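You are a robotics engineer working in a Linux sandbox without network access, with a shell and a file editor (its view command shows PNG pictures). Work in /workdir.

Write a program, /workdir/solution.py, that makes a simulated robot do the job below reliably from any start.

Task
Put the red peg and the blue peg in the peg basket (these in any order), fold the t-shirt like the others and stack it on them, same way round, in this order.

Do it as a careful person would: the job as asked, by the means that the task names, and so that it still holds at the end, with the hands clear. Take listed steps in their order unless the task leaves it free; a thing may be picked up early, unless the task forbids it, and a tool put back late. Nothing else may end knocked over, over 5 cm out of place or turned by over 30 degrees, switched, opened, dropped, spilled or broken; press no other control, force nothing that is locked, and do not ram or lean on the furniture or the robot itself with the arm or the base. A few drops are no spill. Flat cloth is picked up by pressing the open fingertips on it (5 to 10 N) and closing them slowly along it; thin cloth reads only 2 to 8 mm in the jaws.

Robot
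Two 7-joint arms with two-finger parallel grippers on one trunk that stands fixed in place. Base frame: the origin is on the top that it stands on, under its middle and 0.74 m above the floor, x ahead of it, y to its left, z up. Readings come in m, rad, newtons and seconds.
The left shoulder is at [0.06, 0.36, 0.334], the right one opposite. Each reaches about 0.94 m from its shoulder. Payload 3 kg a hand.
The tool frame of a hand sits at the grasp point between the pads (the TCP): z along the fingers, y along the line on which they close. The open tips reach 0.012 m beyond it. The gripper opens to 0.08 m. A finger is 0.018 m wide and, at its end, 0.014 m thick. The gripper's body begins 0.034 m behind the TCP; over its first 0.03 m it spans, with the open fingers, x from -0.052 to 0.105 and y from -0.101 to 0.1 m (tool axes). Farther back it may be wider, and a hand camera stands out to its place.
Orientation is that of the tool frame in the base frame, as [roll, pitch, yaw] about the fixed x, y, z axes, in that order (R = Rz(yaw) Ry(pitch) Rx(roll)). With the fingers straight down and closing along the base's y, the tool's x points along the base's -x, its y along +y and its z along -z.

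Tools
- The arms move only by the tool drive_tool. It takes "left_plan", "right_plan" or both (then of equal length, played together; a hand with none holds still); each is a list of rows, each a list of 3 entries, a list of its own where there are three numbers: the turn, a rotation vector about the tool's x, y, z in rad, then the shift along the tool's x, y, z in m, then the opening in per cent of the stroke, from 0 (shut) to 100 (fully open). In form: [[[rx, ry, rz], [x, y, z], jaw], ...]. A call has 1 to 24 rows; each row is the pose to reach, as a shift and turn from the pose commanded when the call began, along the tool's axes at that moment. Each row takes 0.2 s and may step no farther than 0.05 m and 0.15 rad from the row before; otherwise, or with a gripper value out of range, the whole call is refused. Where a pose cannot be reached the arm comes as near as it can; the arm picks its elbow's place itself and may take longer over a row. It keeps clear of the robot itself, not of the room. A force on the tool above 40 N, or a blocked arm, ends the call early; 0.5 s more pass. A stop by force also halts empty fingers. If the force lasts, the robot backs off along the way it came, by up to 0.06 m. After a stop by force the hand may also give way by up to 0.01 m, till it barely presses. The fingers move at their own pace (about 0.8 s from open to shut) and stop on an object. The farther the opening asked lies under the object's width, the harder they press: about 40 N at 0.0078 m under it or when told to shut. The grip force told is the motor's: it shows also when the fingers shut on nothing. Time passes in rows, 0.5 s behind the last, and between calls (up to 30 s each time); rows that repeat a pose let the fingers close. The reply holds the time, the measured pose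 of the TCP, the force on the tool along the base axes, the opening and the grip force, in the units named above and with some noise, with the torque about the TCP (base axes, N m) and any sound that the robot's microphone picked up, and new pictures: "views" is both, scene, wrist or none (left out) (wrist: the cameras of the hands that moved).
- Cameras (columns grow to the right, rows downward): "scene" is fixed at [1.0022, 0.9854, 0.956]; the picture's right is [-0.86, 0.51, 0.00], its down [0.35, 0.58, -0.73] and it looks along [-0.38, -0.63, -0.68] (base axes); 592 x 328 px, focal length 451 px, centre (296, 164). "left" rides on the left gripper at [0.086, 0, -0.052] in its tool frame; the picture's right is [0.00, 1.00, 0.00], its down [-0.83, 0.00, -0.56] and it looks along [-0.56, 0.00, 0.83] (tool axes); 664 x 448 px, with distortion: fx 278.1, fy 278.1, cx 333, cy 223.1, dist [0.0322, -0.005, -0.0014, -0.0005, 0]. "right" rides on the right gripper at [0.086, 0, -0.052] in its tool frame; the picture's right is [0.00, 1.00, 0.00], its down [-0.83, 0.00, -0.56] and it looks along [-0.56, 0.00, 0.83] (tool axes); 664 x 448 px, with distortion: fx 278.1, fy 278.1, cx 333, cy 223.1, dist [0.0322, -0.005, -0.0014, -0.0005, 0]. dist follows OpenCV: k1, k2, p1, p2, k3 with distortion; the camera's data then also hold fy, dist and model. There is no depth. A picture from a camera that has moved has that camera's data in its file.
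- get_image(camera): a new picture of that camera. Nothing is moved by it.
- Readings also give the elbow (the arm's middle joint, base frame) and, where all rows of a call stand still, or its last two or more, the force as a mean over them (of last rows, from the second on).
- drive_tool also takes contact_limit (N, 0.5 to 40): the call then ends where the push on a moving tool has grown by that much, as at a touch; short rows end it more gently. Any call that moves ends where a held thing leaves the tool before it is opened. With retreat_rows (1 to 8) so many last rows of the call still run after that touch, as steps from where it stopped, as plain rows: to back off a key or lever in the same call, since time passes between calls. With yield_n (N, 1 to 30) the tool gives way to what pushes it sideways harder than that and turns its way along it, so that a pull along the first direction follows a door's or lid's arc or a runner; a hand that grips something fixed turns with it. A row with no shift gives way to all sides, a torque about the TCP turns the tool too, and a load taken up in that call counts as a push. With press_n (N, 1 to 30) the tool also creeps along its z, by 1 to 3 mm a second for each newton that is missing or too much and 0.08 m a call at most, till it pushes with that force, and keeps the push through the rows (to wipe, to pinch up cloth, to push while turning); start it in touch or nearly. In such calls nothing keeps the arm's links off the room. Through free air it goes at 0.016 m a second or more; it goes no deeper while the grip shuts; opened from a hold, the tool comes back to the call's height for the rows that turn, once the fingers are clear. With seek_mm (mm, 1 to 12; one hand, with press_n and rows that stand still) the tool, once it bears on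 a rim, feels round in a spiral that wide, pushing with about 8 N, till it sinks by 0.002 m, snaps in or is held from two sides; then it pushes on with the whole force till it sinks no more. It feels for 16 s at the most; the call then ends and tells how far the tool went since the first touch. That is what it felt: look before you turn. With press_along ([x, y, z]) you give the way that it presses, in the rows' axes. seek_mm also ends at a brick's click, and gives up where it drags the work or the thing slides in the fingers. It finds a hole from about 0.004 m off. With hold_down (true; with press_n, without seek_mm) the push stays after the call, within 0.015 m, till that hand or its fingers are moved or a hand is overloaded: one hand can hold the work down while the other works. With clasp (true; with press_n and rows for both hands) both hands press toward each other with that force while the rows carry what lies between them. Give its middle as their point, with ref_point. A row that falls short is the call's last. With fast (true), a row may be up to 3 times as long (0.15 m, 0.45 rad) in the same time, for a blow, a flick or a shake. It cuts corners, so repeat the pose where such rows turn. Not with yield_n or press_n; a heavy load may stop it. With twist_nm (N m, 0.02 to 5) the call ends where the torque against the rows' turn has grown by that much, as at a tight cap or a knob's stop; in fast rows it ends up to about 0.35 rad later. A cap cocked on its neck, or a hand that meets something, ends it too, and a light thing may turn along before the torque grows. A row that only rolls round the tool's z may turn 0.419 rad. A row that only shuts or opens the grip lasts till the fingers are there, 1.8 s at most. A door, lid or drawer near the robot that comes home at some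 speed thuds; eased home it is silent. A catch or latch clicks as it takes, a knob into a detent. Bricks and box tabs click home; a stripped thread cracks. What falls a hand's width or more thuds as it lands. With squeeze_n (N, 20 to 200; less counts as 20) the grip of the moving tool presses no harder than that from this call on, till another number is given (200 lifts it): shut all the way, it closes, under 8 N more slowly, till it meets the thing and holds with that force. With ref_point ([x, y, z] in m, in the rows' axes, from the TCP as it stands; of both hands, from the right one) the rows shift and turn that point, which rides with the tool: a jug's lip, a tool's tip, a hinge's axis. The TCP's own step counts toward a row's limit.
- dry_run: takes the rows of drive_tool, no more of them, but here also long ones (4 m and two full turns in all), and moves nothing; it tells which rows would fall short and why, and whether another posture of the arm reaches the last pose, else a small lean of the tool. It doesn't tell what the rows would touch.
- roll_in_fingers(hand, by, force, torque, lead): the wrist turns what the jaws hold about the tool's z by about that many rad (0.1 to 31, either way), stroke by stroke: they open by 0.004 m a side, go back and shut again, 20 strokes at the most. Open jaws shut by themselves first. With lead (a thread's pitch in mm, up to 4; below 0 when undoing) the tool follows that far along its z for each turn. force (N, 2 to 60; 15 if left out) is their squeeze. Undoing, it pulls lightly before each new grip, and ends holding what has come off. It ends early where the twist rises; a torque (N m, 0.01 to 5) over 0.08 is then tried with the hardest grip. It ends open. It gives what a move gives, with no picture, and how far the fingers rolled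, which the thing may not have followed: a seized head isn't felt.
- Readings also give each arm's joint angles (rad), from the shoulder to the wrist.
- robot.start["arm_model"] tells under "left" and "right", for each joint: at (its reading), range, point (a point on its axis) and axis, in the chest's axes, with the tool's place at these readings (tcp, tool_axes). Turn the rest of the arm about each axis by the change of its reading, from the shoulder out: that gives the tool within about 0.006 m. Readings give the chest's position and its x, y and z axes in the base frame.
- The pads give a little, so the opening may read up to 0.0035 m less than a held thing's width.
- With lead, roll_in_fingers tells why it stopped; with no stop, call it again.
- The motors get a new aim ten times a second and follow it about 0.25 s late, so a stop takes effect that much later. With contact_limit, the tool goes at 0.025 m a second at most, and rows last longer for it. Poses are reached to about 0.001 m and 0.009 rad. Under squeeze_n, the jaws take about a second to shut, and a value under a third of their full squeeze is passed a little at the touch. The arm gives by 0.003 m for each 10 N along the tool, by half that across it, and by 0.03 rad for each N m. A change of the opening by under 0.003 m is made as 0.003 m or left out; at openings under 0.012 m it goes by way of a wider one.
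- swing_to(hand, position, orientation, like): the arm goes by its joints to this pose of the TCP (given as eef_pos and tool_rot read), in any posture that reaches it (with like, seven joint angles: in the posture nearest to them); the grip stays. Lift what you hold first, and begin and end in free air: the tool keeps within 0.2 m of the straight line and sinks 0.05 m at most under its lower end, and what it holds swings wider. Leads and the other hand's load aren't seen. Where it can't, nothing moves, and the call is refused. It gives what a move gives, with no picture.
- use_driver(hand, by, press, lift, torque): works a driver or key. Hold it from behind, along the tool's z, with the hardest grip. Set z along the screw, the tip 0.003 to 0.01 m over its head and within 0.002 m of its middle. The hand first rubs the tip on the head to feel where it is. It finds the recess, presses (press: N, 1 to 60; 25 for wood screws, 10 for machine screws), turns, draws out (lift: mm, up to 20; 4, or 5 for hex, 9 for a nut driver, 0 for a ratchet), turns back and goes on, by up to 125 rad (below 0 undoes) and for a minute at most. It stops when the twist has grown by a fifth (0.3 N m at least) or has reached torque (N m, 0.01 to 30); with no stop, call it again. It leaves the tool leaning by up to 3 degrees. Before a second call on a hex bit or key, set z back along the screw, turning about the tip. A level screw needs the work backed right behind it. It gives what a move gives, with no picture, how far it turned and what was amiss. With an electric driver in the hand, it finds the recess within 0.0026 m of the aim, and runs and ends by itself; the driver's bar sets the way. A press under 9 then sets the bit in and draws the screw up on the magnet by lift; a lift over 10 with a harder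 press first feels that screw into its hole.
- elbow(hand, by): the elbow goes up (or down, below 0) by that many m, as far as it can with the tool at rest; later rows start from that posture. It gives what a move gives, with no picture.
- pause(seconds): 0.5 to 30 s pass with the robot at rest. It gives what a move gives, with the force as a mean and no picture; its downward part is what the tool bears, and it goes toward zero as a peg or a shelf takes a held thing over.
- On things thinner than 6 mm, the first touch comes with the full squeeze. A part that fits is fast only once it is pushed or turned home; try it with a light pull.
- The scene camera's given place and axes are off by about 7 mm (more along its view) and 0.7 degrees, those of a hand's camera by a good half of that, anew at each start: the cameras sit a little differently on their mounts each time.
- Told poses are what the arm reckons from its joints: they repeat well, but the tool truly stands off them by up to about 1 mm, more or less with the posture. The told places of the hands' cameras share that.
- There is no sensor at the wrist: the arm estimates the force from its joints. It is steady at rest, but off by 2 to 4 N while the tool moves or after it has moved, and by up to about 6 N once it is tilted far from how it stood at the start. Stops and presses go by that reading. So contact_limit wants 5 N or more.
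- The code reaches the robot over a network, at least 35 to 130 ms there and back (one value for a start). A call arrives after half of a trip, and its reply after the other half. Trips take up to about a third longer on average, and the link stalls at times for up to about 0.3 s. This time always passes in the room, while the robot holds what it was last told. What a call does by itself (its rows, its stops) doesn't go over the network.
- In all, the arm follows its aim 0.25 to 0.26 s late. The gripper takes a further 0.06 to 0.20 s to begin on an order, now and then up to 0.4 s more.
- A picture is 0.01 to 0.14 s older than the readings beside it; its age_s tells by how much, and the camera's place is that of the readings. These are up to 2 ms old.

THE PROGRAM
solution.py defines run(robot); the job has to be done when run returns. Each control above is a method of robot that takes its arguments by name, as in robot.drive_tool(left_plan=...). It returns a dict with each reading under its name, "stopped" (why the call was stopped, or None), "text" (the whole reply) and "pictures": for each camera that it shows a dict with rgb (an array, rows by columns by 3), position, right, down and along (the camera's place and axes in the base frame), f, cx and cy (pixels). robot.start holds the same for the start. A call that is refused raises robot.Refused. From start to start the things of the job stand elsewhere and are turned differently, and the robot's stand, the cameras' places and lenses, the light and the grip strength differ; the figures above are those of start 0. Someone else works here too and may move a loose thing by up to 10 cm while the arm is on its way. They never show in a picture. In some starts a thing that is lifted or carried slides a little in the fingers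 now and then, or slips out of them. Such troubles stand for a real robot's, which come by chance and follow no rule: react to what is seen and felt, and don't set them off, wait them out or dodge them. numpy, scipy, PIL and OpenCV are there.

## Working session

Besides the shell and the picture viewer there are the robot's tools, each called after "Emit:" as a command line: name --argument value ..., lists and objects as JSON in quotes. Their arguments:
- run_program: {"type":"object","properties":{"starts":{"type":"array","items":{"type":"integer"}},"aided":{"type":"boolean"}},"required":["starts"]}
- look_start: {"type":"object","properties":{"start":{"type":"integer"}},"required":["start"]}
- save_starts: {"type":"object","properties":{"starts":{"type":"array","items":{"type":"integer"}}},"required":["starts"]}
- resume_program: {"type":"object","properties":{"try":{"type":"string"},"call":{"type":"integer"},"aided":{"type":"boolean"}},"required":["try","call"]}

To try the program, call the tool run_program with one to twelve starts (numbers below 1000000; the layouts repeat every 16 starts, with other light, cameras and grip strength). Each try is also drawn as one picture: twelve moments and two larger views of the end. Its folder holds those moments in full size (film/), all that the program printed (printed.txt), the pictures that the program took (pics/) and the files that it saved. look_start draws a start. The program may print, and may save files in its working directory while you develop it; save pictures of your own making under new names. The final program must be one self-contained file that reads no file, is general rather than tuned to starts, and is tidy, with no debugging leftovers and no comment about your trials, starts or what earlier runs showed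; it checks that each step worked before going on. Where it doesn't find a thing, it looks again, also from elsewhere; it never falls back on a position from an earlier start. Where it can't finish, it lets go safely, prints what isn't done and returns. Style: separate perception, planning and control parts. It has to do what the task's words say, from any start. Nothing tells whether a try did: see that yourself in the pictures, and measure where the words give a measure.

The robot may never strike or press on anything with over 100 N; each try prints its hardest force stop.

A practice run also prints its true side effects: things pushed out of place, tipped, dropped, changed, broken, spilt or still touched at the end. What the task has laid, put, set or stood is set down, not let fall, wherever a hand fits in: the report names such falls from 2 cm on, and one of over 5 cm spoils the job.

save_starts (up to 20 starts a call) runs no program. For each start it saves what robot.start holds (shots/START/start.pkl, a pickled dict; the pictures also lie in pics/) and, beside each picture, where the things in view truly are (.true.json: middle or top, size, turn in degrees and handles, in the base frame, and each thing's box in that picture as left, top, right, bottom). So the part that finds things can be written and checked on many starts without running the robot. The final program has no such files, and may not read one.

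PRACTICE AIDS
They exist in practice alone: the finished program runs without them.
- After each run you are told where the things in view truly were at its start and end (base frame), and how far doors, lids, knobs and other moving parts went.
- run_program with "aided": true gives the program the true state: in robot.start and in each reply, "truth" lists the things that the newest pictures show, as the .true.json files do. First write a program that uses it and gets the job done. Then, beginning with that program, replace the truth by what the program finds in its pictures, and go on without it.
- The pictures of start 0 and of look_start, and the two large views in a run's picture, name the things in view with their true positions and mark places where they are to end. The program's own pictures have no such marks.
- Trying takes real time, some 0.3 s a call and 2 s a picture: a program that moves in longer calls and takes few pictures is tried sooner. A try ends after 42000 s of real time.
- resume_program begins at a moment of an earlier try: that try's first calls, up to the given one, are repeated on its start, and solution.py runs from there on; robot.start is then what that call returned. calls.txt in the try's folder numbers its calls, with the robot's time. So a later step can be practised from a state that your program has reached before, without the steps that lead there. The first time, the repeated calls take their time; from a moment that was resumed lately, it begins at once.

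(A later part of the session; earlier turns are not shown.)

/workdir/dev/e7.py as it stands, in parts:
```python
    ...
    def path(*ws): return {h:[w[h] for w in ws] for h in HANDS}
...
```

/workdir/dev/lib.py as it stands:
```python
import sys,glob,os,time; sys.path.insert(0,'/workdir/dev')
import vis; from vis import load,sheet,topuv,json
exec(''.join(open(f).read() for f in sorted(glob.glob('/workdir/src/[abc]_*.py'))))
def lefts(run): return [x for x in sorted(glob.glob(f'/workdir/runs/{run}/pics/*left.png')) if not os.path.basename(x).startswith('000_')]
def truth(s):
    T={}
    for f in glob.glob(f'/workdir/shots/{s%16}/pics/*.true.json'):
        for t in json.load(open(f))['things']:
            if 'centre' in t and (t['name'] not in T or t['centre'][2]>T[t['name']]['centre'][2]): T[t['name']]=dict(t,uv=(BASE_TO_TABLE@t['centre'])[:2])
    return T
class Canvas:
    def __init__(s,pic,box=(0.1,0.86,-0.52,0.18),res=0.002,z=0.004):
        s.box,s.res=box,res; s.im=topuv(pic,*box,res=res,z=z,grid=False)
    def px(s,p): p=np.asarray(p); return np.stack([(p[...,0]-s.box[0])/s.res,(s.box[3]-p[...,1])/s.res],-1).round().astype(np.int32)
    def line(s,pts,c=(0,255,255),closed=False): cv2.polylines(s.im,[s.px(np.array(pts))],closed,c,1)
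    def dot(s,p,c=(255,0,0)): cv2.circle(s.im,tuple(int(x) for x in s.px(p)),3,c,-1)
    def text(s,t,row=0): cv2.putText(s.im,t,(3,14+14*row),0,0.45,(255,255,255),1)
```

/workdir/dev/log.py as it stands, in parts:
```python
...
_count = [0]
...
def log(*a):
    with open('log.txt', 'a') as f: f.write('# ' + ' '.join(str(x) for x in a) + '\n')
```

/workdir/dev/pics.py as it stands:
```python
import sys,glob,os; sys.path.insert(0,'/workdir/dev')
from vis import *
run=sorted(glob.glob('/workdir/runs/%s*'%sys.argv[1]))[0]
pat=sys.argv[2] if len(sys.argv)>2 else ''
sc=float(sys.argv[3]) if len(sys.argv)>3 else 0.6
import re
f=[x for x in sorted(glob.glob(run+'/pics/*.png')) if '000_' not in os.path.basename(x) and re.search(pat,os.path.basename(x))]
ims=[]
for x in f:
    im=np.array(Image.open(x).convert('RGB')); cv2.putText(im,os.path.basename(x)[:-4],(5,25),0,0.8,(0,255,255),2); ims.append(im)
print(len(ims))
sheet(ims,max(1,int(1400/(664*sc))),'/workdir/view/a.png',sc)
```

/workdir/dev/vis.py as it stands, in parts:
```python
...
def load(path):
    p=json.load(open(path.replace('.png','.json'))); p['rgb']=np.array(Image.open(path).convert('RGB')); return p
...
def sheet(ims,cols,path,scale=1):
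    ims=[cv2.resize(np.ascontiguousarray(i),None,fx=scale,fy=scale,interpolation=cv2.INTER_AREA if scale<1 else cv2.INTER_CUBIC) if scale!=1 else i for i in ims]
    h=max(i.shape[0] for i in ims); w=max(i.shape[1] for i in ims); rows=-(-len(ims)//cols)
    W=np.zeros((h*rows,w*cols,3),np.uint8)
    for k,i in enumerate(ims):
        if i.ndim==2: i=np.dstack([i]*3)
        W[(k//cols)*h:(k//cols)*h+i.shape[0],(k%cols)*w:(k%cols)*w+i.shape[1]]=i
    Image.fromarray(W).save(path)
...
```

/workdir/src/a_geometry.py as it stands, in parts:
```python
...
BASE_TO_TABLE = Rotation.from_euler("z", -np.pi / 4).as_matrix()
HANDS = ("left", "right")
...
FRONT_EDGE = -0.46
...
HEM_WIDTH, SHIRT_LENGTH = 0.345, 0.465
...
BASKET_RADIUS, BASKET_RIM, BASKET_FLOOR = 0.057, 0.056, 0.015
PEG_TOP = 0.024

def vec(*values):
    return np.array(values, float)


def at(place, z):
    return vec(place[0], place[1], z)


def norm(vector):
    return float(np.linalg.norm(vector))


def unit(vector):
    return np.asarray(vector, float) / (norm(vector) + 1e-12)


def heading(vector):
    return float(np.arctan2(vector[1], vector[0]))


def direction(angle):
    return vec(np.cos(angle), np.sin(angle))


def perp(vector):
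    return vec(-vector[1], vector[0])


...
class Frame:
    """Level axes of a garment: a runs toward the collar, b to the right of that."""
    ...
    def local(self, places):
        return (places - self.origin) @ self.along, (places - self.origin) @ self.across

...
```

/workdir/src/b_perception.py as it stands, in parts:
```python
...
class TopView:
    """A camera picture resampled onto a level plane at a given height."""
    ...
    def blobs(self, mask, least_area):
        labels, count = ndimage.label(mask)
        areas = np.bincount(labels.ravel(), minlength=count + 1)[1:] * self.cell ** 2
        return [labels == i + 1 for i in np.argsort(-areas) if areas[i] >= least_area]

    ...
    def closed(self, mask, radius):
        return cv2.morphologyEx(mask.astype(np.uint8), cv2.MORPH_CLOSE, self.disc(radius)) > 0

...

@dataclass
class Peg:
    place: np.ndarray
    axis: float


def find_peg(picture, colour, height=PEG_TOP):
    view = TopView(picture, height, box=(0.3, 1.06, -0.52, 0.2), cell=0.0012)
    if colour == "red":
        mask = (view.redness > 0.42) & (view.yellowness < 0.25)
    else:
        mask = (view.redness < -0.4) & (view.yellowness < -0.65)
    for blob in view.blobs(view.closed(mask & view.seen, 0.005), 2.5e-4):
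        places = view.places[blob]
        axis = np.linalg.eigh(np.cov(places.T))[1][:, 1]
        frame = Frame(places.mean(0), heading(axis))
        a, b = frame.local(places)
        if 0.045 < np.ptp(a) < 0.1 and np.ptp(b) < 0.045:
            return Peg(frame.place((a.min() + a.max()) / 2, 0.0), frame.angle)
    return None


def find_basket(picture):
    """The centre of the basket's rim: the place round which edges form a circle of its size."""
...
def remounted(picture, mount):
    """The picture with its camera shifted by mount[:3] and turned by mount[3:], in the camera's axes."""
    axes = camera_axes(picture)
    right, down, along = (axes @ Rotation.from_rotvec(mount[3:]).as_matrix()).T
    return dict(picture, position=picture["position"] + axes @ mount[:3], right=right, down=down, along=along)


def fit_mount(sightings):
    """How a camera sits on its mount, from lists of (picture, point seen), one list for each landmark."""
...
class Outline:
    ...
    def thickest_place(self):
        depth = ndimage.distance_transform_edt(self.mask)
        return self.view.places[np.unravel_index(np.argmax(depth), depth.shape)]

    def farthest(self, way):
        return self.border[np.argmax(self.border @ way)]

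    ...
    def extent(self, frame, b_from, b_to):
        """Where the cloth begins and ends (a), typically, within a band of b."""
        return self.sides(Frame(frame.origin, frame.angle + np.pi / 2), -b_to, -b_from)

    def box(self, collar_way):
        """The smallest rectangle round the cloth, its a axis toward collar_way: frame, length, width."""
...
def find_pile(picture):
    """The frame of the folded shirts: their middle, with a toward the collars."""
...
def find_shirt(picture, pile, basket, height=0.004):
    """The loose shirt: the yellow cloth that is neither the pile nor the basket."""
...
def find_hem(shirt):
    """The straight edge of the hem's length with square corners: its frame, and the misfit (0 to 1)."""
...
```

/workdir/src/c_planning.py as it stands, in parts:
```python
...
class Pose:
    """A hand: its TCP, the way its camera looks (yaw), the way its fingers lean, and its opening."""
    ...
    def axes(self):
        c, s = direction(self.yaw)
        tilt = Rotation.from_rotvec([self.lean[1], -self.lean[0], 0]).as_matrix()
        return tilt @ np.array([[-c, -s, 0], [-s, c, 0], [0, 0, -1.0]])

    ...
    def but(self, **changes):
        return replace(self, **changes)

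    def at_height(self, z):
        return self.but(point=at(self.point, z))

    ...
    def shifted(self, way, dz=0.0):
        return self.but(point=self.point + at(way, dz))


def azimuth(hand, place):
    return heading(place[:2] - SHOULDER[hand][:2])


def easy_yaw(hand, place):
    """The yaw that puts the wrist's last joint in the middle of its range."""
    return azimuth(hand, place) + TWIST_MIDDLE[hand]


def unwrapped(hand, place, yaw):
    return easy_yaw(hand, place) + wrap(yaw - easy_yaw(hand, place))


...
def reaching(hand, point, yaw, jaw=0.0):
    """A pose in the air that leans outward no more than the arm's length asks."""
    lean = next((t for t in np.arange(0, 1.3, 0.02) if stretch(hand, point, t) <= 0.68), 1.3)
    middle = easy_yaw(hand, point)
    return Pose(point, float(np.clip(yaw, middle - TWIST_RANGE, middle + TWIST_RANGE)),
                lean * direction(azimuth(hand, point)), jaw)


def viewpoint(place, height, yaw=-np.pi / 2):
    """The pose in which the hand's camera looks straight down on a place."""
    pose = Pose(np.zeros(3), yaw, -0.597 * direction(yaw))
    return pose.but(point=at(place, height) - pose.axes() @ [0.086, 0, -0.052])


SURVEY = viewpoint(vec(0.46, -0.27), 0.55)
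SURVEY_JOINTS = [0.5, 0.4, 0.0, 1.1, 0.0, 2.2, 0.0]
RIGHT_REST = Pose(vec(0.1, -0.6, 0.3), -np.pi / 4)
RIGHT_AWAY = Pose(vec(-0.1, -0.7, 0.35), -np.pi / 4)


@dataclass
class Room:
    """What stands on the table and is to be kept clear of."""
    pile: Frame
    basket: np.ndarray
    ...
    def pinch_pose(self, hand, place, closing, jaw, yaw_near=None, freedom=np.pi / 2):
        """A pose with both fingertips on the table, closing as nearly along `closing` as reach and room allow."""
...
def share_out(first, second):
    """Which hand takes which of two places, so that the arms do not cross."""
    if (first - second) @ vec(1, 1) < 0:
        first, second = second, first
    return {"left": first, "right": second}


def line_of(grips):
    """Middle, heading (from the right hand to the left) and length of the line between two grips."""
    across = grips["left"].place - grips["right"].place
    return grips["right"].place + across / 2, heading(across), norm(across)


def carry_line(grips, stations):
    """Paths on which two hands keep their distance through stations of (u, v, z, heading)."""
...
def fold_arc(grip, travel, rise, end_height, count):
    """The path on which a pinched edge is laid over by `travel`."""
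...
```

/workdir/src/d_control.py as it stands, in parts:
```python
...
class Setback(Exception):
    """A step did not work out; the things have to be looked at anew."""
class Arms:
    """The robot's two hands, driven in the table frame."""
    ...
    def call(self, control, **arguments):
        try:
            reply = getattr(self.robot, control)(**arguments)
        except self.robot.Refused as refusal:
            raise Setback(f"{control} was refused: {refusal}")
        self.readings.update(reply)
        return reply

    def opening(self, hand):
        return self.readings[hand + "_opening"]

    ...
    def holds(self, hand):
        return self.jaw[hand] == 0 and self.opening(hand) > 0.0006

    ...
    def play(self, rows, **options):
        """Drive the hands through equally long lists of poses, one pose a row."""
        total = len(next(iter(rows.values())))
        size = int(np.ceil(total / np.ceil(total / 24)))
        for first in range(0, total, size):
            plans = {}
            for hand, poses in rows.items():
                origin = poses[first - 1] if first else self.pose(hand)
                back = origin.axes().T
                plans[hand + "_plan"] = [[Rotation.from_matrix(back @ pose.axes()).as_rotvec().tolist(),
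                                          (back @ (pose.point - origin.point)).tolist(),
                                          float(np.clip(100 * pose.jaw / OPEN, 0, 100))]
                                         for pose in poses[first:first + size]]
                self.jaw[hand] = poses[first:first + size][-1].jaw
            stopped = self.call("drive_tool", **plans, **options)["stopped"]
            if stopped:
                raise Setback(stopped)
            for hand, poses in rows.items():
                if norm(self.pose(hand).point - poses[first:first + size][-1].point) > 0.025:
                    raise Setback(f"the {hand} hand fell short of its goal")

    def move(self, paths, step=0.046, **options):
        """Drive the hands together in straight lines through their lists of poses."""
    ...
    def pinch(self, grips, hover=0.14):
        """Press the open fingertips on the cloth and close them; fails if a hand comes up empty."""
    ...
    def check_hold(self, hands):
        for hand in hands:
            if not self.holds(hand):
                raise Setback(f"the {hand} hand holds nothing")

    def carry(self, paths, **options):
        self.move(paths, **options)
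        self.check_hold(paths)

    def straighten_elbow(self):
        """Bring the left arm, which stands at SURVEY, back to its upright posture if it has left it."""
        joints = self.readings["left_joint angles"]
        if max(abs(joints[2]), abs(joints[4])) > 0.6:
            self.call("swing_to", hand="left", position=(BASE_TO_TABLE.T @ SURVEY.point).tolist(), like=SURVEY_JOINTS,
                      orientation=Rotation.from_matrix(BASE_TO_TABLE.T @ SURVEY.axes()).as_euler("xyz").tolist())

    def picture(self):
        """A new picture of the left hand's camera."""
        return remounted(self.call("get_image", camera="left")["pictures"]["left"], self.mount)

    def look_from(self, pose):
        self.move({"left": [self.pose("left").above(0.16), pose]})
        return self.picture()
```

```bash
cd /workdir && cut -c1-330 runs/011_start10/log.txt | sed 's/drive_tool //; s/ F\[[^]]*\]//g; s/ o[0-9.]*//g' ; python dev/pics.py 011 scene 1.1
```

```text
# survey
1 t=23.1 l:[0.46,-0.312,0.461] y-1.57 q[0.3,0.4,0.4,1.1,-0.3,2.2,-0.2] r:[0.101,-0.601,0.3] y-0.79 q[0.0,-0.3,-0.0,2.5,-0.0,1.0,0.0]
# hem
2 t=27.1 l:[0.621,-0.368,0.03] y-0.00 q[0.2,0.8,0.1,1.7,-0.1,0.6,1.1] r:[0.299,-0.369,0.03] y0.00 q[0.4,0.5,0.2,2.3,-0.3,0.4,0.1]
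# cross
3 t=30.6 l:[0.624,-0.269,0.465] y-0.42 q[0.1,0.1,0.1,1.6,-0.0,1.4,0.6] r:[0.335,-0.139,0.466] y-0.42 q[0.5,0.0,0.5,1.7,-0.0,1.4,0.7]
4 t=35.7 l:[0.569,-0.383,0.025] y-0.78 q[-0.2,0.9,0.6,1.7,-0.7,0.7,0.8] r:[0.342,-0.157,0.025] y-0.78 q[0.7,0.6,0.3,2.1,-0.4,0.5,1.3]
# apart
5 t=39.3 l:[0.56,-0.099,0.199] y-0.78 q[-0.8,-0.3,0.9,2.7,0.4,0.7,-0.2] r:[0.299,-0.4,0.2] y-0.00 q[0.1,0.1,0.5,2.3,-0.1,0.7,-0.1]
# swap
6 t=42.6 l:[0.342,-0.157,0.029] y-0.78 q[-1.5,-0.4,2.4,2.7,1.1,0.3,-0.2] r:[0.568,-0.382,0.03] y-0.78 q[0.6,1.2,0.2,1.0,-0.3,1.0,0.8]
# unswap
7 t=48.6 l:[0.587,-0.007,0.496] y-2.58 q[0.2,-0.6,-0.2,2.2,-0.1,1.5,-1.8] r:[0.32,-0.177,0.497] y-1.60 q[0.7,-0.1,0.3,1.7,0.0,1.5,1.8]
8 t=53.6 l:[0.619,-0.43,0.027] y-3.14 q[0.4,1.0,-0.2,1.4,0.2,0.8,-2.1] r:[0.3,-0.43,0.025] y-2.07 q[0.5,0.5,-0.0,2.3,0.0,0.4,1.8]
# survey
9 t=57.4 l:[0.46,-0.31,0.457] y-1.57 q[0.9,0.4,-0.5,1.2,-0.0,2.1,-0.4] r:[0.1,-0.601,0.3] y-0.78 q[0.3,-0.3,-0.3,2.5,-0.1,1.0,0.1]
# near
10 t=62.7 l:[0.209,-0.109,0.032] y-1.57 q[1.1,0.3,-0.0,2.9,0.1,-0.1,0.2] r:[0.295,-0.425,0.03] y1.57 q[0.6,0.5,-0.1,2.3,0.1,0.4,-1.9]
# nearend
11 t=66.0 l:[0.48,-0.11,0.029] y-1.57 q[0.7,0.3,-0.2,2.7,1.0,0.1,-1.3] r:[0.404,-0.425,0.029] y1.57 q[0.6,0.7,-0.1,1.9,0.1,0.6,-1.8]
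# survey
12 t=71.1 l:[0.461,-0.312,0.458] y-1.57 q[0.9,0.5,-0.5,1.1,0.0,2.2,-0.4] r:[0.1,-0.601,0.301] y-0.79 q[0.4,-0.3,-0.4,2.5,-0.2,1.0,0.1]
# half
13 t=76.3 l:[0.546,-0.439,0.03] y-3.14 q[0.2,0.9,0.3,1.5,-0.4,0.8,-1.7] r:[0.373,-0.438,0.028] y0.01 q[0.7,0.7,-0.1,2.0,0.1,0.5,-0.3]
# halfend
14 t=82.0 l:[0.543,-0.084,0.034] y-3.14 q[-0.9,0.5,0.7,2.6,-1.1,0.3,-1.5] r:[0.376,-0.084,0.036] y0.00 q[1.1,0.7,0.0,1.9,-0.0,0.6,0.4]
# survey
15 t=87.2 l:[0.462,-0.311,0.46] y-1.57 q[-1.9,-0.7,2.0,1.1,0.2,2.2,-0.6] r:[0.1,-0.599,0.3] y-0.78 q[0.5,-0.3,-0.5,2.5,-0.2,1.0,0.2]
16 swing_to t=92.6 l:[0.46,-0.312,0.459] y-1.57 q[0.4,0.4,0.2,1.1,-0.2,2.2,-0.2] r:[0.1,-0.599,0.3] y-0.78 q[0.5,-0.3,-0.5,2.5,-0.2,1.0,0.2]
# away
17 t=94.2 l:[0.46,-0.312,0.459] y-1.57 q[0.4,0.4,0.2,1.1,-0.2,2.2,-0.2] r:[-0.101,-0.699,0.349] y-0.79 q[0.3,-0.6,-0.7,2.4,-0.4,1.2,-0.2]
# bundle
18 t=98.2 l:[0.461,-0.31,0.03] y0.00 q[0.5,0.6,0.0,2.2,-0.0,0.4,1.3] r:[-0.1,-0.699,0.349] y-0.78 q[0.3,-0.6,-0.7,2.4,-0.4,1.2,-0.2]
# carry
19 t=102.6 l:[0.314,-0.167,0.331] y-1.41 q[0.7,-0.4,0.1,2.5,-0.1,1.2,0.2] r:[-0.1,-0.7,0.35] y-0.78 q[0.3,-0.6,-0.7,2.4,-0.4,1.2,-0.2]
20 t=106.8 l:[0.087,-0.133,0.289] y-3.58 q[1.2,-0.1,0.1,2.3,0.0,1.4,-1.5] r:[-0.1,-0.7,0.35] y-0.78 q[0.3,-0.6,-0.7,2.4,-0.4,1.2,-0.2]
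# lay
21 t=109.0 l:[-0.018,-0.362,0.102] y-3.57 q[1.2,0.9,0.1,1.3,-0.0,1.4,-1.5] r:[-0.1,-0.7,0.35] y-0.78 q[0.3,-0.6,-0.7,2.4,-0.4,1.2,-0.2]
# survey
22 t=114.1 l:[0.46,-0.312,0.456] y-1.57 q[0.9,0.4,-0.4,1.2,-0.0,2.1,-0.4] r:[0.099,-0.601,0.3] y-0.78 q[0.5,-0.3,-0.5,2.5,-0.2,1.0,0.2]
# line
23 t=117.5 l:[0.404,-0.326,0.508] y-0.50 q[1.1,-0.1,-0.5,1.8,-0.0,1.3,0.9] r:[0.099,-0.601,0.3] y-0.78 q[0.5,-0.3,-0.5,2.5,-0.2,1.0,0.2]
24 t=120.8 l:[0.679,0.081,0.2] y-0.50 q[0.7,-0.5,-1.2,2.6,-0.7,0.8,0.3] r:[0.099,-0.601,0.3] y-0.78 q[0.5,-0.3,-0.5,2.5,-0.2,1.0,0.2]
# survey
25 t=124.0 l:[0.459,-0.314,0.457] y-1.57 q[1.0,0.5,-0.7,1.1,0.1,2.2,-0.5] r:[0.099,-0.6,0.3] y-0.79 q[0.5,-0.3,-0.5,2.5,-0.2,1.0,0.2]
26 swing_to t=126.3 l:[0.46,-0.313,0.459] y-1.57 q[0.4,0.4,0.2,1.1,-0.2,2.2,-0.2] r:[0.099,-0.6,0.3] y-0.79 q[0.5,-0.3,-0.5,2.5,-0.2,1.0,0.2]
2
```

View /workdir/view/a.png

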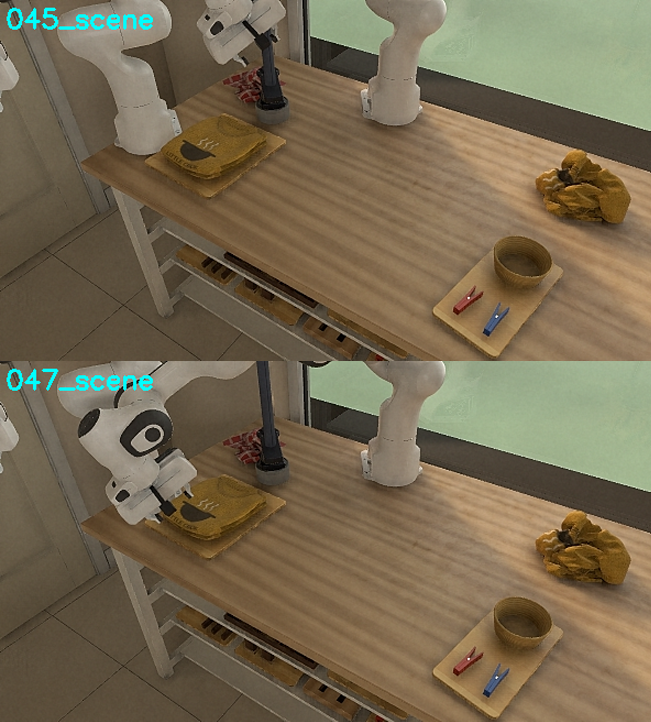

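```bash
cd /workdir/src && python - <<'E'
s=open('b_perception.py').read()
old=s[s.index('def find_peg('):s.index('        places = view.places[blob]')]
s=s.replace(old,'''def peg_patches(picture, colour, least_area):
    view = TopView(picture, PEG_MIDDLE, box=(0.3, 1.06, -0.52, 0.2), cell=0.0012)
    if colour == "red":
        mask = (view.redness > 0.42) & (view.yellowness < 0.25)
    else:
        mask = (view.redness < -0.4) & (view.yellowness < -0.55)
    return [view.places[blob] for blob in view.blobs(view.closed(mask & view.seen, 0.005), least_area)]


def peg_lies_in(picture, colour, basket):
    patches = peg_patches(picture, colour, 1e-4)
    return bool(patches) and norm(patches[0].mean(0) - basket) < BASKET_RADIUS - 0.015


def find_peg(picture, colour):
    for places in peg_patches(picture, colour, 2.5e-4):
''').replace('        places = view.places[blob]\n','')
open('b_perception.py','w').write(s)
s=open('a_geometry.py').read()
s=s.replace('PEG_TOP = 0.024','PEG_MIDDLE = 0.019')
open('a_geometry.py','w').write(s)
s=open('c_planning.py').read()
s=s.replace('''SURVEY_JOINTS = [0.5, 0.4, 0.0, 1.1, 0.0, 2.2, 0.0]
RIGHT_REST = Pose(vec(0.1, -0.6, 0.3), -np.pi / 4)
RIGHT_AWAY = Pose(vec(-0.1, -0.7, 0.35), -np.pi / 4)
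''','''RIGHT_REST = Pose(vec(0.1, -0.6, 0.3), -np.pi / 4)
RIGHT_AWAY = Pose(vec(-0.1, -0.7, 0.35), -np.pi / 4)
HOMES = {"left": (SURVEY, [0.5, 0.4, 0.0, 1.1, 0.0, 2.2, 0.0]),
         "right": (RIGHT_REST, [0.0, -0.3, 0.0, 2.5, 0.0, 1.0, 0.0])}
PILE_VIEWS = [viewpoint(vec(0.14, -0.25), 0.45), viewpoint(vec(0.2, -0.3), 0.55), viewpoint(vec(0.08, -0.3), 0.4)]
TRAY_VIEWS = [viewpoint(vec(0.76, -0.26), 0.33), viewpoint(vec(0.7, -0.3), 0.48), viewpoint(vec(0.7, -0.05), 0.45)]
TURNED_VIEWS = [viewpoint(vec(0.66, -0.2), 0.52, 0.6), viewpoint(vec(0.76, -0.22), 0.26, 0.7)]
''')
open('c_planning.py','w').write(s)
s=open('d_control.py').read()
old=s[s.index('    def straighten_elbow'):s.index('    def picture(self)')]
s=s.replace(old,'''    def go_home(self):
        """Both hands rise and go to their resting poses, the arms to their upright postures."""
        paths = {hand: [self.pose(hand).above(0.14), HOMES[hand][0]] for hand in HANDS}
        try:
            self.move(paths)
        except Setback:
            for hand in ("right", "left"):
                self.move({hand: [self.pose(hand).above(0.2), HOMES[hand][0]]})
        for hand, (pose, upright) in HOMES.items():
            joints = self.readings[hand + "_joint angles"]
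            if max(abs(joints[2]), abs(joints[4])) > 0.6:
                self.call("swing_to", hand=hand, position=(BASE_TO_TABLE.T @ pose.point).tolist(), like=upright,
                          orientation=Rotation.from_matrix(BASE_TO_TABLE.T @ pose.axes()).as_euler("xyz").tolist())

    def touch_down(self, hand, pose):
        """Go slowly to a pose; tells whether the hand got there without meeting anything."""
        try:
            self.move({hand: [pose]}, step=0.01, contact_limit=10)
        except Setback:
            return False
        return True

''')
open('d_control.py','w').write(s)
E
cat > e_job.py <<'E'
# ======================================================================================
# The job
# ======================================================================================

PEG_COLOURS = ("red", "blue")


def survey_room(arms):
    """Find the pile and the basket, and learn from them how the camera sits on its mount."""
    arms.go_home()
    pictures = [arms.picture()]
    for view in PILE_VIEWS:
        pile_picture = arms.look_from(view)
        if find_pile(pile_picture) is not None:
            break
    else:
        raise Setback("the folded shirts are nowhere to be seen")
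    pictures += [arms.look_from(view) for view in TURNED_VIEWS + TRAY_VIEWS[:1]]
    baskets = [(picture, find_basket(picture)) for picture in pictures]
    sightings = [[(picture, at(place, BASKET_RIM)) for picture, place in baskets if place is not None]]
    for colour in PEG_COLOURS:
        pegs = [(picture, find_peg(picture, colour)) for picture in pictures]
        sightings.append([(picture, at(peg.place, PEG_MIDDLE)) for picture, peg in pegs if peg])
    arms.mount = fit_mount(sightings)
    log('mount', arms.mount.round(4), [len(s) for s in sightings])
    return Room(find_pile(remounted(pile_picture, arms.mount)), look_for_basket(arms)[1])


def look_for_basket(arms):
    for view in TRAY_VIEWS:
        picture = arms.look_from(view.but(jaw=arms.jaw["left"]))
        basket = find_basket(picture)
        if basket is not None:
            return picture, basket
    raise Setback("the basket is nowhere to be seen")


def let_go(arms, room):
    """Lower whatever the hands hold onto the free part of the table, and open them."""
    holding = [hand for hand in HANDS if arms.holds(hand)]
    for hand in reversed(HANDS):
        try:
            if holding[:1] == [hand] and arms.pose(hand).point[2] > 0.06:
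                pose = arms.pose(hand)
                place = np.clip(pose.place, vec(room.middle - 0.06, -0.33), vec(room.middle + 0.08, -0.2))
                yaw = easy_yaw(hand, place)
                arms.move({hand: [reaching(hand, at(place, max(pose.point[2], 0.12)), yaw),
                                  reaching(hand, at(place, 0.09), yaw)]})
                arms.touch_down(hand, reaching(hand, at(place, 0.025), yaw))
        except Setback:
            pass
        try:
            if arms.jaw[hand] < 0.03:
                arms.grip([hand], 0.04)
            if hand == "right" and "left" in holding:
                arms.move({hand: [arms.pose(hand).above(0.2), RIGHT_REST]})
        except Setback:
            pass


class PegWork:
    """Puts the pegs in the basket with the left hand."""

    GRIP_HEIGHT, CARRY_HEIGHT, TILT = 0.027, 0.083, 0.1

    def __init__(self, arms, room):
        self.arms, self.room = arms, room

    def do(self):
        """Returns the colours of the pegs that are not in the basket in the end."""
        missing = list(PEG_COLOURS)
        for _ in range(9):
            try:
                picture, self.room.basket = look_for_basket(self.arms)
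                missing = [colour for colour in PEG_COLOURS if not peg_lies_in(picture, colour, self.room.basket)]
                if not missing:
                    break
                others = [find_peg(picture, colour) for colour in PEG_COLOURS if colour not in missing]
                self.pick(missing[0], picture)
                self.set_in_basket([peg for peg in others if peg])
            except Setback as setback:
                print("pegs:", setback)
                let_go(self.arms, self.room)
        return missing

    def pose_at(self, peg, z, jaw):
        yaw = min((unwrapped("left", peg.place, peg.axis + turn) for turn in (0, np.pi)),
                  key=lambda y: abs(y - easy_yaw("left", peg.place)))
        return Pose(at(peg.place, z), yaw, -self.TILT * direction(yaw), jaw)

    def pick(self, colour, picture):
        arms = self.arms
        peg = find_peg(picture, colour)
        for view in TRAY_VIEWS[1:]:
            peg = peg or find_peg(arms.look_from(view), colour)
        for _ in range(3):
            if peg is None:
                raise Setback(f"the {colour} peg is not where it can be seen")
            hover = self.pose_at(peg, 0.1, 0.045)
            arms.move({"left": [hover]})
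            peg = find_peg(arms.picture(), colour)
            if peg and norm(peg.place - hover.place) < 0.012:
                break
        else:
            raise Setback(f"the {colour} peg does not lie still")
        arms.move({"left": [self.pose_at(peg, 0.045, 0.04)]}, step=0.025)
        arms.touch_down("left", self.pose_at(peg, 0.016, 0.04))
        floor = arms.pose("left").point[2]
        grip = self.pose_at(peg, min(floor + 0.005, self.GRIP_HEIGHT), 0.04)
        arms.play({"left": [grip, grip, grip.but(jaw=0.0)]})
        log('peg', colour, peg, 'floor', floor)
        if not 0.006 < arms.opening("left") < 0.028:
            raise Setback(f"the {colour} peg is not in the jaws")
        arms.carry({"left": [arms.pose("left").at_height(self.CARRY_HEIGHT)]}, step=0.025)

    def set_in_basket(self, others):
        arms, room = self.arms, self.room
        axis = others[0].axis if others else arms.pose("left").yaw
        side = perp(direction(axis))
        if others and (others[0].place - room.basket) @ side > 0:
            side = -side
        for _ in range(3):
            aim = room.basket
            above = self.pose_at(Peg(aim + 0.013 * side, axis), self.CARRY_HEIGHT, 0.0)
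            arms.carry({"left": [above]}, step=0.035)
            seen = find_basket(arms.picture())
            log('basket', aim, seen)
            room.basket = look_for_basket(arms)[1] if seen is None else seen
            if seen is None:
                arms.carry({"left": [above]})
            if norm(room.basket - aim) < 0.006:
                break
        else:
            raise Setback("the basket does not stand still")
        low = above.at_height(0.044 if others else 0.037)
        if not arms.touch_down("left", low) and arms.pose("left").point[2] > 0.056:
            arms.move({"left": [above]})
            raise Setback("the peg met something on its way into the basket")
        arms.grip(["left"], arms.opening("left") + 0.01)
        arms.move({"left": [arms.pose("left").at_height(0.12)]}, step=0.025)


class ShirtWork:
    """Spreads the shirt face down, folds it and lays it on the pile."""

    def __init__(self, arms, room):
        self.arms, self.room = arms, room

    def look(self):
        self.arms.go_home()
        for view in (SURVEY, viewpoint(vec(0.5, -0.12), 0.6)):
            picture = self.arms.picture() if view is SURVEY else self.arms.look_from(view)
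            basket = find_basket(picture)
            if basket is not None:
                self.room.basket = basket
            shirt = find_shirt(picture, self.room.pile, self.room.basket)
            if shirt is not None:
                return shirt
        raise Setback("the shirt is nowhere to be seen")

    def release(self, hands, jaw=0.04):
        self.arms.grip(hands, jaw)

    # ---- spreading

    def spread(self):
        """Returns the shirt's outline and the frame of its hem once it lies flat on its face."""
        stage, hem_lays, held = 0, 0, None
        for _ in range(16):
            try:
                shirt = self.look()
                hem, misfit = find_hem(shirt)
                first, second = shirt.ends()
                log('look', _count[0], 'stage', stage, 'misfit', round(misfit, 3), 'length', round(norm(first - second), 3), 'area', round(shirt.area, 3), shirt.print_place)
                if misfit < 0.16 and hem_lays < 5:
                    if faces_up(shirt, hem):
                        self.turn_over(shirt, hem)
                    elif self.lies_ready(shirt, hem, 0.012 + 0.005 * hem_lays):
                        return shirt, hem
                    else:
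                        self.lay_by_hem(self.pinch_hem(shirt, hem))
                    hem_lays += 1
                    held = None
                elif held is not None and stage < 5:
                    held = self.lay_by_tips(shirt, *flap_corners(shirt, held))
                    stage += 1
                elif stage in (2, 3) and norm(first - second) > 0.47:
                    held = self.lay_by_tips(shirt, first, second)
                    stage = 3
                else:
                    compact = norm(first - second) < 0.32
                    self.lay_in_line(shirt, None if compact else min(first, second, key=lambda p: p @ vec(1, 1)))
                    stage, hem_lays, held = (1 if compact else 2), 0, None
            except Setback as setback:
                print("spreading:", setback)
                log('setback', setback)
                let_go(self.arms, self.room)
        raise Setback("the shirt could not be spread out")

    def lies_ready(self, shirt, hem, tolerance):
        placed = (norm(hem.origin - vec(self.room.middle, HEM_LINE)) < 0.04 and abs(hem.angle - np.pi / 2) < 0.15)
        log('placed', placed, hem, 'uneven', unevenness(shirt, hem))
        return placed and unevenness(shirt, hem) < tolerance

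    def tip_grip(self, hand, shirt, tip, turn=0.0):
        inward = shirt.inward(tip)
        place = np.maximum(tip + 0.018 * inward, vec(-1, FRONT_EDGE + 0.012))
        return self.room.pinch_pose(hand, place, perp(inward), 0.055, easy_yaw(hand, place) - turn / 2)

    def lay_in_line(self, shirt, tip):
        """Let the shirt hang from one hand and draw it out, so that its lowest corner comes to lie at the end."""
        arms = self.arms
        if tip is None:
            self.grab_heap(shirt.thickest_place())
        else:
            arms.pinch({"left": self.tip_grip("left", shirt, tip)})
        pose = arms.pose("left")
        arms.carry({"left": [pose.at_height(0.25)] + [reaching("left", point, -1.2) for point in LINE_LAY]})
        self.release(["left"], 0.06)

    def grab_heap(self, place):
        arms = self.arms
        grip = self.room.pinch_pose("left", place, vec(1, 0), 0.06)
        if grip is None:
            raise Setback("the shirt is out of reach")
        arms.move({"left": [grip.at_height(0.2), grip.at_height(0.075)]})
        arms.grip(["left"], 0.0)
        if arms.opening("left") < 0.002:
            arms.grip(["left"], grip.jaw)
            arms.touch_down("left", grip)
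            arms.grip(["left"], 0.0)
        arms.check_hold(["left"])

    def lay_by_tips(self, shirt, first, second):
        """Hang the shirt between both hands and lay it down toward the robot; returns where they let go."""
        tips = share_out(first, second)
        turn = -heading(tips["left"] - tips["right"])
        grips = {hand: self.tip_grip(hand, shirt, tip, turn) for hand, tip in tips.items()}
        self.arms.pinch(grips)
        u = max(self.room.middle, 0.22 + line_of(grips)[2] / 2)
        (u0, v0), angle, _ = line_of(grips)
        paths = carry_line(grips, [(u0, v0, 0.25, angle), (u, -0.3, 0.44, 0), (u, -0.37, 0.42, 0), (u, -0.37, 0.35, 0),
                                   (u, -0.06, 0.07, 0), (u, -0.03, 0.03, 0)])
        self.arms.carry(paths)
        self.release(HANDS, 0.05)
        return [path[-1].place for path in paths.values()]

    def pinch_hem(self, shirt, hem):
        sides = shirt.sides(hem, 0.015, 0.04)
        corners = [hem.place(shirt.extent(hem, b - 0.008, b + 0.008)[0] + 0.008, b) for b in sides + vec(0.014, -0.014)]
        return self.pinch_corners(share_out(*corners), hem.along)

    def pinch_corners(self, corners, closing):
        turn = -heading(corners["left"] - corners["right"])
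        grips = {hand: self.room.pinch_pose(hand, place, closing, 0.045, azimuth(hand, place) + 0.3 - turn / 2, 0.8)
                 for hand, place in corners.items()}
        self.arms.pinch(grips)
        return grips

    def lay_by_hem(self, grips):
        """Hang the shirt by its hem and lay it down toward the front edge."""
        u = self.room.middle
        (u0, v0), angle, _ = line_of(grips)
        self.arms.carry(carry_line(grips, [((u + u0) / 2, (v0 - 0.1) / 2, 0.3, angle), (u, -0.12, 0.49, angle * 0.75),
                                           (u, -0.02, 0.5, 0), (u, 0.0, 0.46, 0), (u, -0.36, 0.09, 0),
                                           (u, HEM_LINE + 0.012, 0.025, 0)]))
        self.release(HANDS, 0.03)

    def turn_over(self, shirt, hem):
        """Set the hem down crosswise, take it with the hands changed over, and lay the shirt anew."""
        arms = self.arms
        grips = self.pinch_hem(shirt, hem)
        (u0, v0), angle, _ = line_of(grips)
        cross = -np.pi / 4
        paths = carry_line(grips, [((u0 + 0.46) / 2, (v0 - 0.1) / 2, 0.3, angle), (0.47, -0.18, 0.48, (angle + cross) / 2),
                                   (0.5, -0.2, 0.44, cross), (0.5, -0.2, 0.12, cross), (0.45, -0.27, 0.022, cross)])
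        arms.carry(paths)
        self.release(HANDS, 0.04)
        arms.move({hand: [arms.pose(hand).above(0.15), Pose(point, easy_yaw(hand, point))]
                   for hand, point in (("left", vec(0.52, -0.14, 0.2)), ("right", vec(0.32, -0.4, 0.2)))})
        self.lay_by_hem(self.pinch_corners({"left": paths["right"][-1].place, "right": paths["left"][-1].place}, vec(1, 1)))

    # ---- folding

    def lay_over(self, grips, travels, rise, height, sweep):
        """Lay the pinched edge over, let go of it and brush it flat."""
        arms = self.arms
        count = int(max(map(norm, travels.values())) / 0.035) + 3
        paths = {hand: fold_arc(grip, travels[hand], rise, height, count) for hand, grip in grips.items()}
        arms.carry(paths)
        self.release(grips, 0.014)
        if sweep:
            arms.move({hand: [arms.pose(hand).shifted(sweep * unit(travels[hand]))] for hand in grips}, step=0.015)

    def fold_side(self, shirt, hem, side, line, height):
        """Fold the sleeve and the side (+1 far, -1 near) in over the line at b = side * line."""
        out = side * hem.across
        a, b = hem.local(shirt.border)
        cuff = shirt.border[np.argmax(np.where((a > 0.26) & (a < 0.4), side * b - 0.4 * np.abs(a - 0.325), -1))]
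        corner = hem.place(0.02, shirt.sides(hem, 0.012, 0.035)[(side + 1) // 2])
        jaw = V['jaw']
        grips, travels = {}, {}
        for hand, edge in (("left", cuff), ("right", corner)):
            grip = self.room.pinch_pose(hand, edge - 0.004 * out, out, jaw)
            if grip is None:
                raise Setback("the shirt's side is out of reach")
            crosswise = abs(direction(grip.yaw) @ out) < 0.7
            if not crosswise:
                grip = grip.shifted(-0.006 * out).but(jaw=0.034)
            taken = (grip.place - hem.origin) @ out
            slack = jaw / 2 + 0.015 if crosswise else V['slack']
            grips[hand], travels[hand] = grip, -out * (2 * (taken - line) - slack)
            log('side', side, hand, np.round(hem.local(edge), 3), crosswise, round(grip.yaw, 2), grip.lean.round(2), travels[hand].round(3))
        self.arms.pinch(grips)
        self.lay_over(grips, travels, V['rise'], height, V['sweep'])

    def fold_in_half(self, strip, frame):
        """Draw the strip a little toward the front edge and lay its hem over onto the collar."""
        arms = self.arms
        sides = strip.sides(frame, 0.015, 0.05) + vec(0.022, -0.022)
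        collar = strip.extent(frame, -0.07, 0.07)[1]
        grips = {}
        for hand, b, yaw in (("right", sides[0], 0.0), ("left", sides[1], -np.pi)):
            place = frame.place(strip.extent(frame, b - 0.008, b + 0.008)[0] + 0.005, b)
            grips[hand] = self.room.pinch_pose(hand, place, frame.along, 0.04, yaw, 0.2)
        arms.pinch(grips)
        drawn = {hand: reaching(hand, at(grip.place - 0.07 * frame.along, 0.02), grip.yaw) for hand, grip in grips.items()}
        arms.carry({hand: [pose] for hand, pose in drawn.items()}, step=0.025)
        travels = {hand: (collar - frame.local(grip.place)[0] - 0.04) * frame.along for hand, grip in grips.items()}
        self.lay_over({hand: pose.but(lean=np.zeros(2)) for hand, pose in drawn.items()}, travels, 0.72, 0.034, V['sweep'])

    def lay_on_pile(self, bundle):
        """Take the bundle by its fold, turn it round and draw it onto the pile from the collar end."""
        arms, pile = self.arms, self.room.pile
        frame = bundle.box(vec(0, 1))[0]
        fold = bundle.extent(frame, -0.03, 0.03)[0]
        middle = bundle.sides(frame, fold + 0.02, fold + 0.08).mean()
        grip = self.room.pinch_pose("left", frame.place(fold + 0.01, middle), frame.along, 0.055, 0.0, 0.2)
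        arms.move({"right": [RIGHT_AWAY]})
        arms.pinch({"left": grip})
        grip = grip.but(jaw=0.0)
        over = Pose(at(pile.place(0.135, 0), 0.34), grip.yaw + pile.angle - frame.angle - np.pi, 0.45 * pile.along, 0.0)
        arms.carry({"left": [grip.shifted(0.07 * frame.along, 0.16), grip.shifted(0.16 * frame.along, 0.32), over]})
        arms.robot.get_image(camera='scene')
        arms.carry({"left": [over.at_height(0.29), over.but(point=at(pile.place(-0.07, 0), 0.11)),
                             over.but(point=at(pile.place(-0.118, 0), 0.075))]}, step=0.03)
        self.release(["left"], 0.03)
        arms.move({"left": [arms.pose("left").shifted(-0.03 * pile.along, 0.01)]})

    def do(self):
        shirt, hem = self.spread()
        log('flat at', _count[0])
        self.fold_side(shirt, hem, 1, 0.107, 0.022)
        shirt = self.look()
        log('after far', shirt.sides(hem, 0.02, 0.08), shirt.sides(hem, 0.18, 0.24), shirt.sides(hem, 0.34, 0.4))
        self.fold_side(shirt, hem, -1, 0.107, 0.025)
        strip = self.look()
        log('after near', strip.sides(hem, 0.02, 0.08), strip.sides(hem, 0.18, 0.24), strip.sides(hem, 0.34, 0.4))
        self.fold_in_half(strip, hem)
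        bundle = self.look()
        log('bundle', bundle.box(vec(0, 1)))
        self.lay_on_pile(bundle)
        self.arms.look_from(viewpoint(self.room.pile.origin + vec(0.03, 0), 0.42))


def run(robot):
    arms = Arms(robot)
    room = survey_room(arms)
    log(room)
    V.update(VARIANTS[int(abs(robot.start['right_eef_pos'][0]) * 1e4) % 4] if VAR is None else VAR(room))
    print(V)
    print(PegWork(arms, room).do())
    ShirtWork(arms, room).do()
E
python - <<'E'
s=open('/workdir/src/b_perception.py').read()
s+='''def faces_up(shirt, hem):
    """Whether the chest print shows where the hem says it would."""
    if shirt.print_place is None:
        return False
    a, b = hem.local(shirt.print_place)
    return 0.2 < a < 0.3 and abs(b) < 0.06


def unevenness(shirt, hem):
    """By how much the body of the shirt falls short, at worst, of lying fully open."""
    widths = [np.ptp(shirt.sides(hem, a, a + 0.05)) for a in (0.02, 0.1, 0.18)]
    bands = ((-0.13, -0.09, 0.432), (-0.07, -0.04, 0.455), (0.04, 0.07, 0.455), (0.09, 0.13, 0.432))
    return max(HEM_WIDTH - 0.005 - min(widths), *(top - shirt.extent(hem, b0, b1)[1] for b0, b1, top in bands))


def flap_corners(shirt, held):
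    """The corner that hung lowest between two held points, and the held end that is farther from it."""
    ends = [shirt.farthest(way) for way in (unit(held[0] - held[1]), unit(held[1] - held[0]))]
    tip = shirt.farthest(vec(0, -1))
    return tip, max(ends, key=lambda end: norm(end - tip))


'''
open('/workdir/src/b_perception.py','w').write(s)
s=open('/workdir/src/c_planning.py').read()
s=s.replace('''

@dataclass
class Room''','''LINE_LAY = [vec(0.38, -0.34, 0.58), vec(0.73, 0.075, 0.06), vec(0.76, 0.11, 0.035)]
HEM_LINE = -0.44


@dataclass
class Room''')
open('/workdir/src/c_planning.py','w').write(s)
E
cd /workdir && cat > /tmp/v.py <<'E'
exec(open('/workdir/dev/lib.py').read())
out=[]
for run in ['009_start1','009_start2','009_start5','009_start8','007_start10','005_start6']:
    for f in lefts(run)[:3 if '009' in run else 9]:
        p=load(f); pile=Frame(vec(0.06,-0.26),1.57); b=find_basket(p); b=vec(0.8,-0.2) if b is None else b
        s=find_shirt(p,pile,b); c=Canvas(p,res=0.003)
        if s is None: continue
        t=time.time(); h,m=find_hem(s); t=time.time()-t
        c.line(s.border,closed=True); c.text(f'{run[:3]} m{m:.2f} t{t:.2f}')
        if h is not None:
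            c.line(h.place(vec(0.15,0,0,0.15),vec(-1,-1,1,1)*0.1725),(255,0,0)); c.text(f'un {unevenness(s,h):.3f} up {faces_up(s,h)}',1)
        out.append(c.im)
sheet(out,6,'view/a.png')
E
python /tmp/v.py
```

```text
(no output)
```

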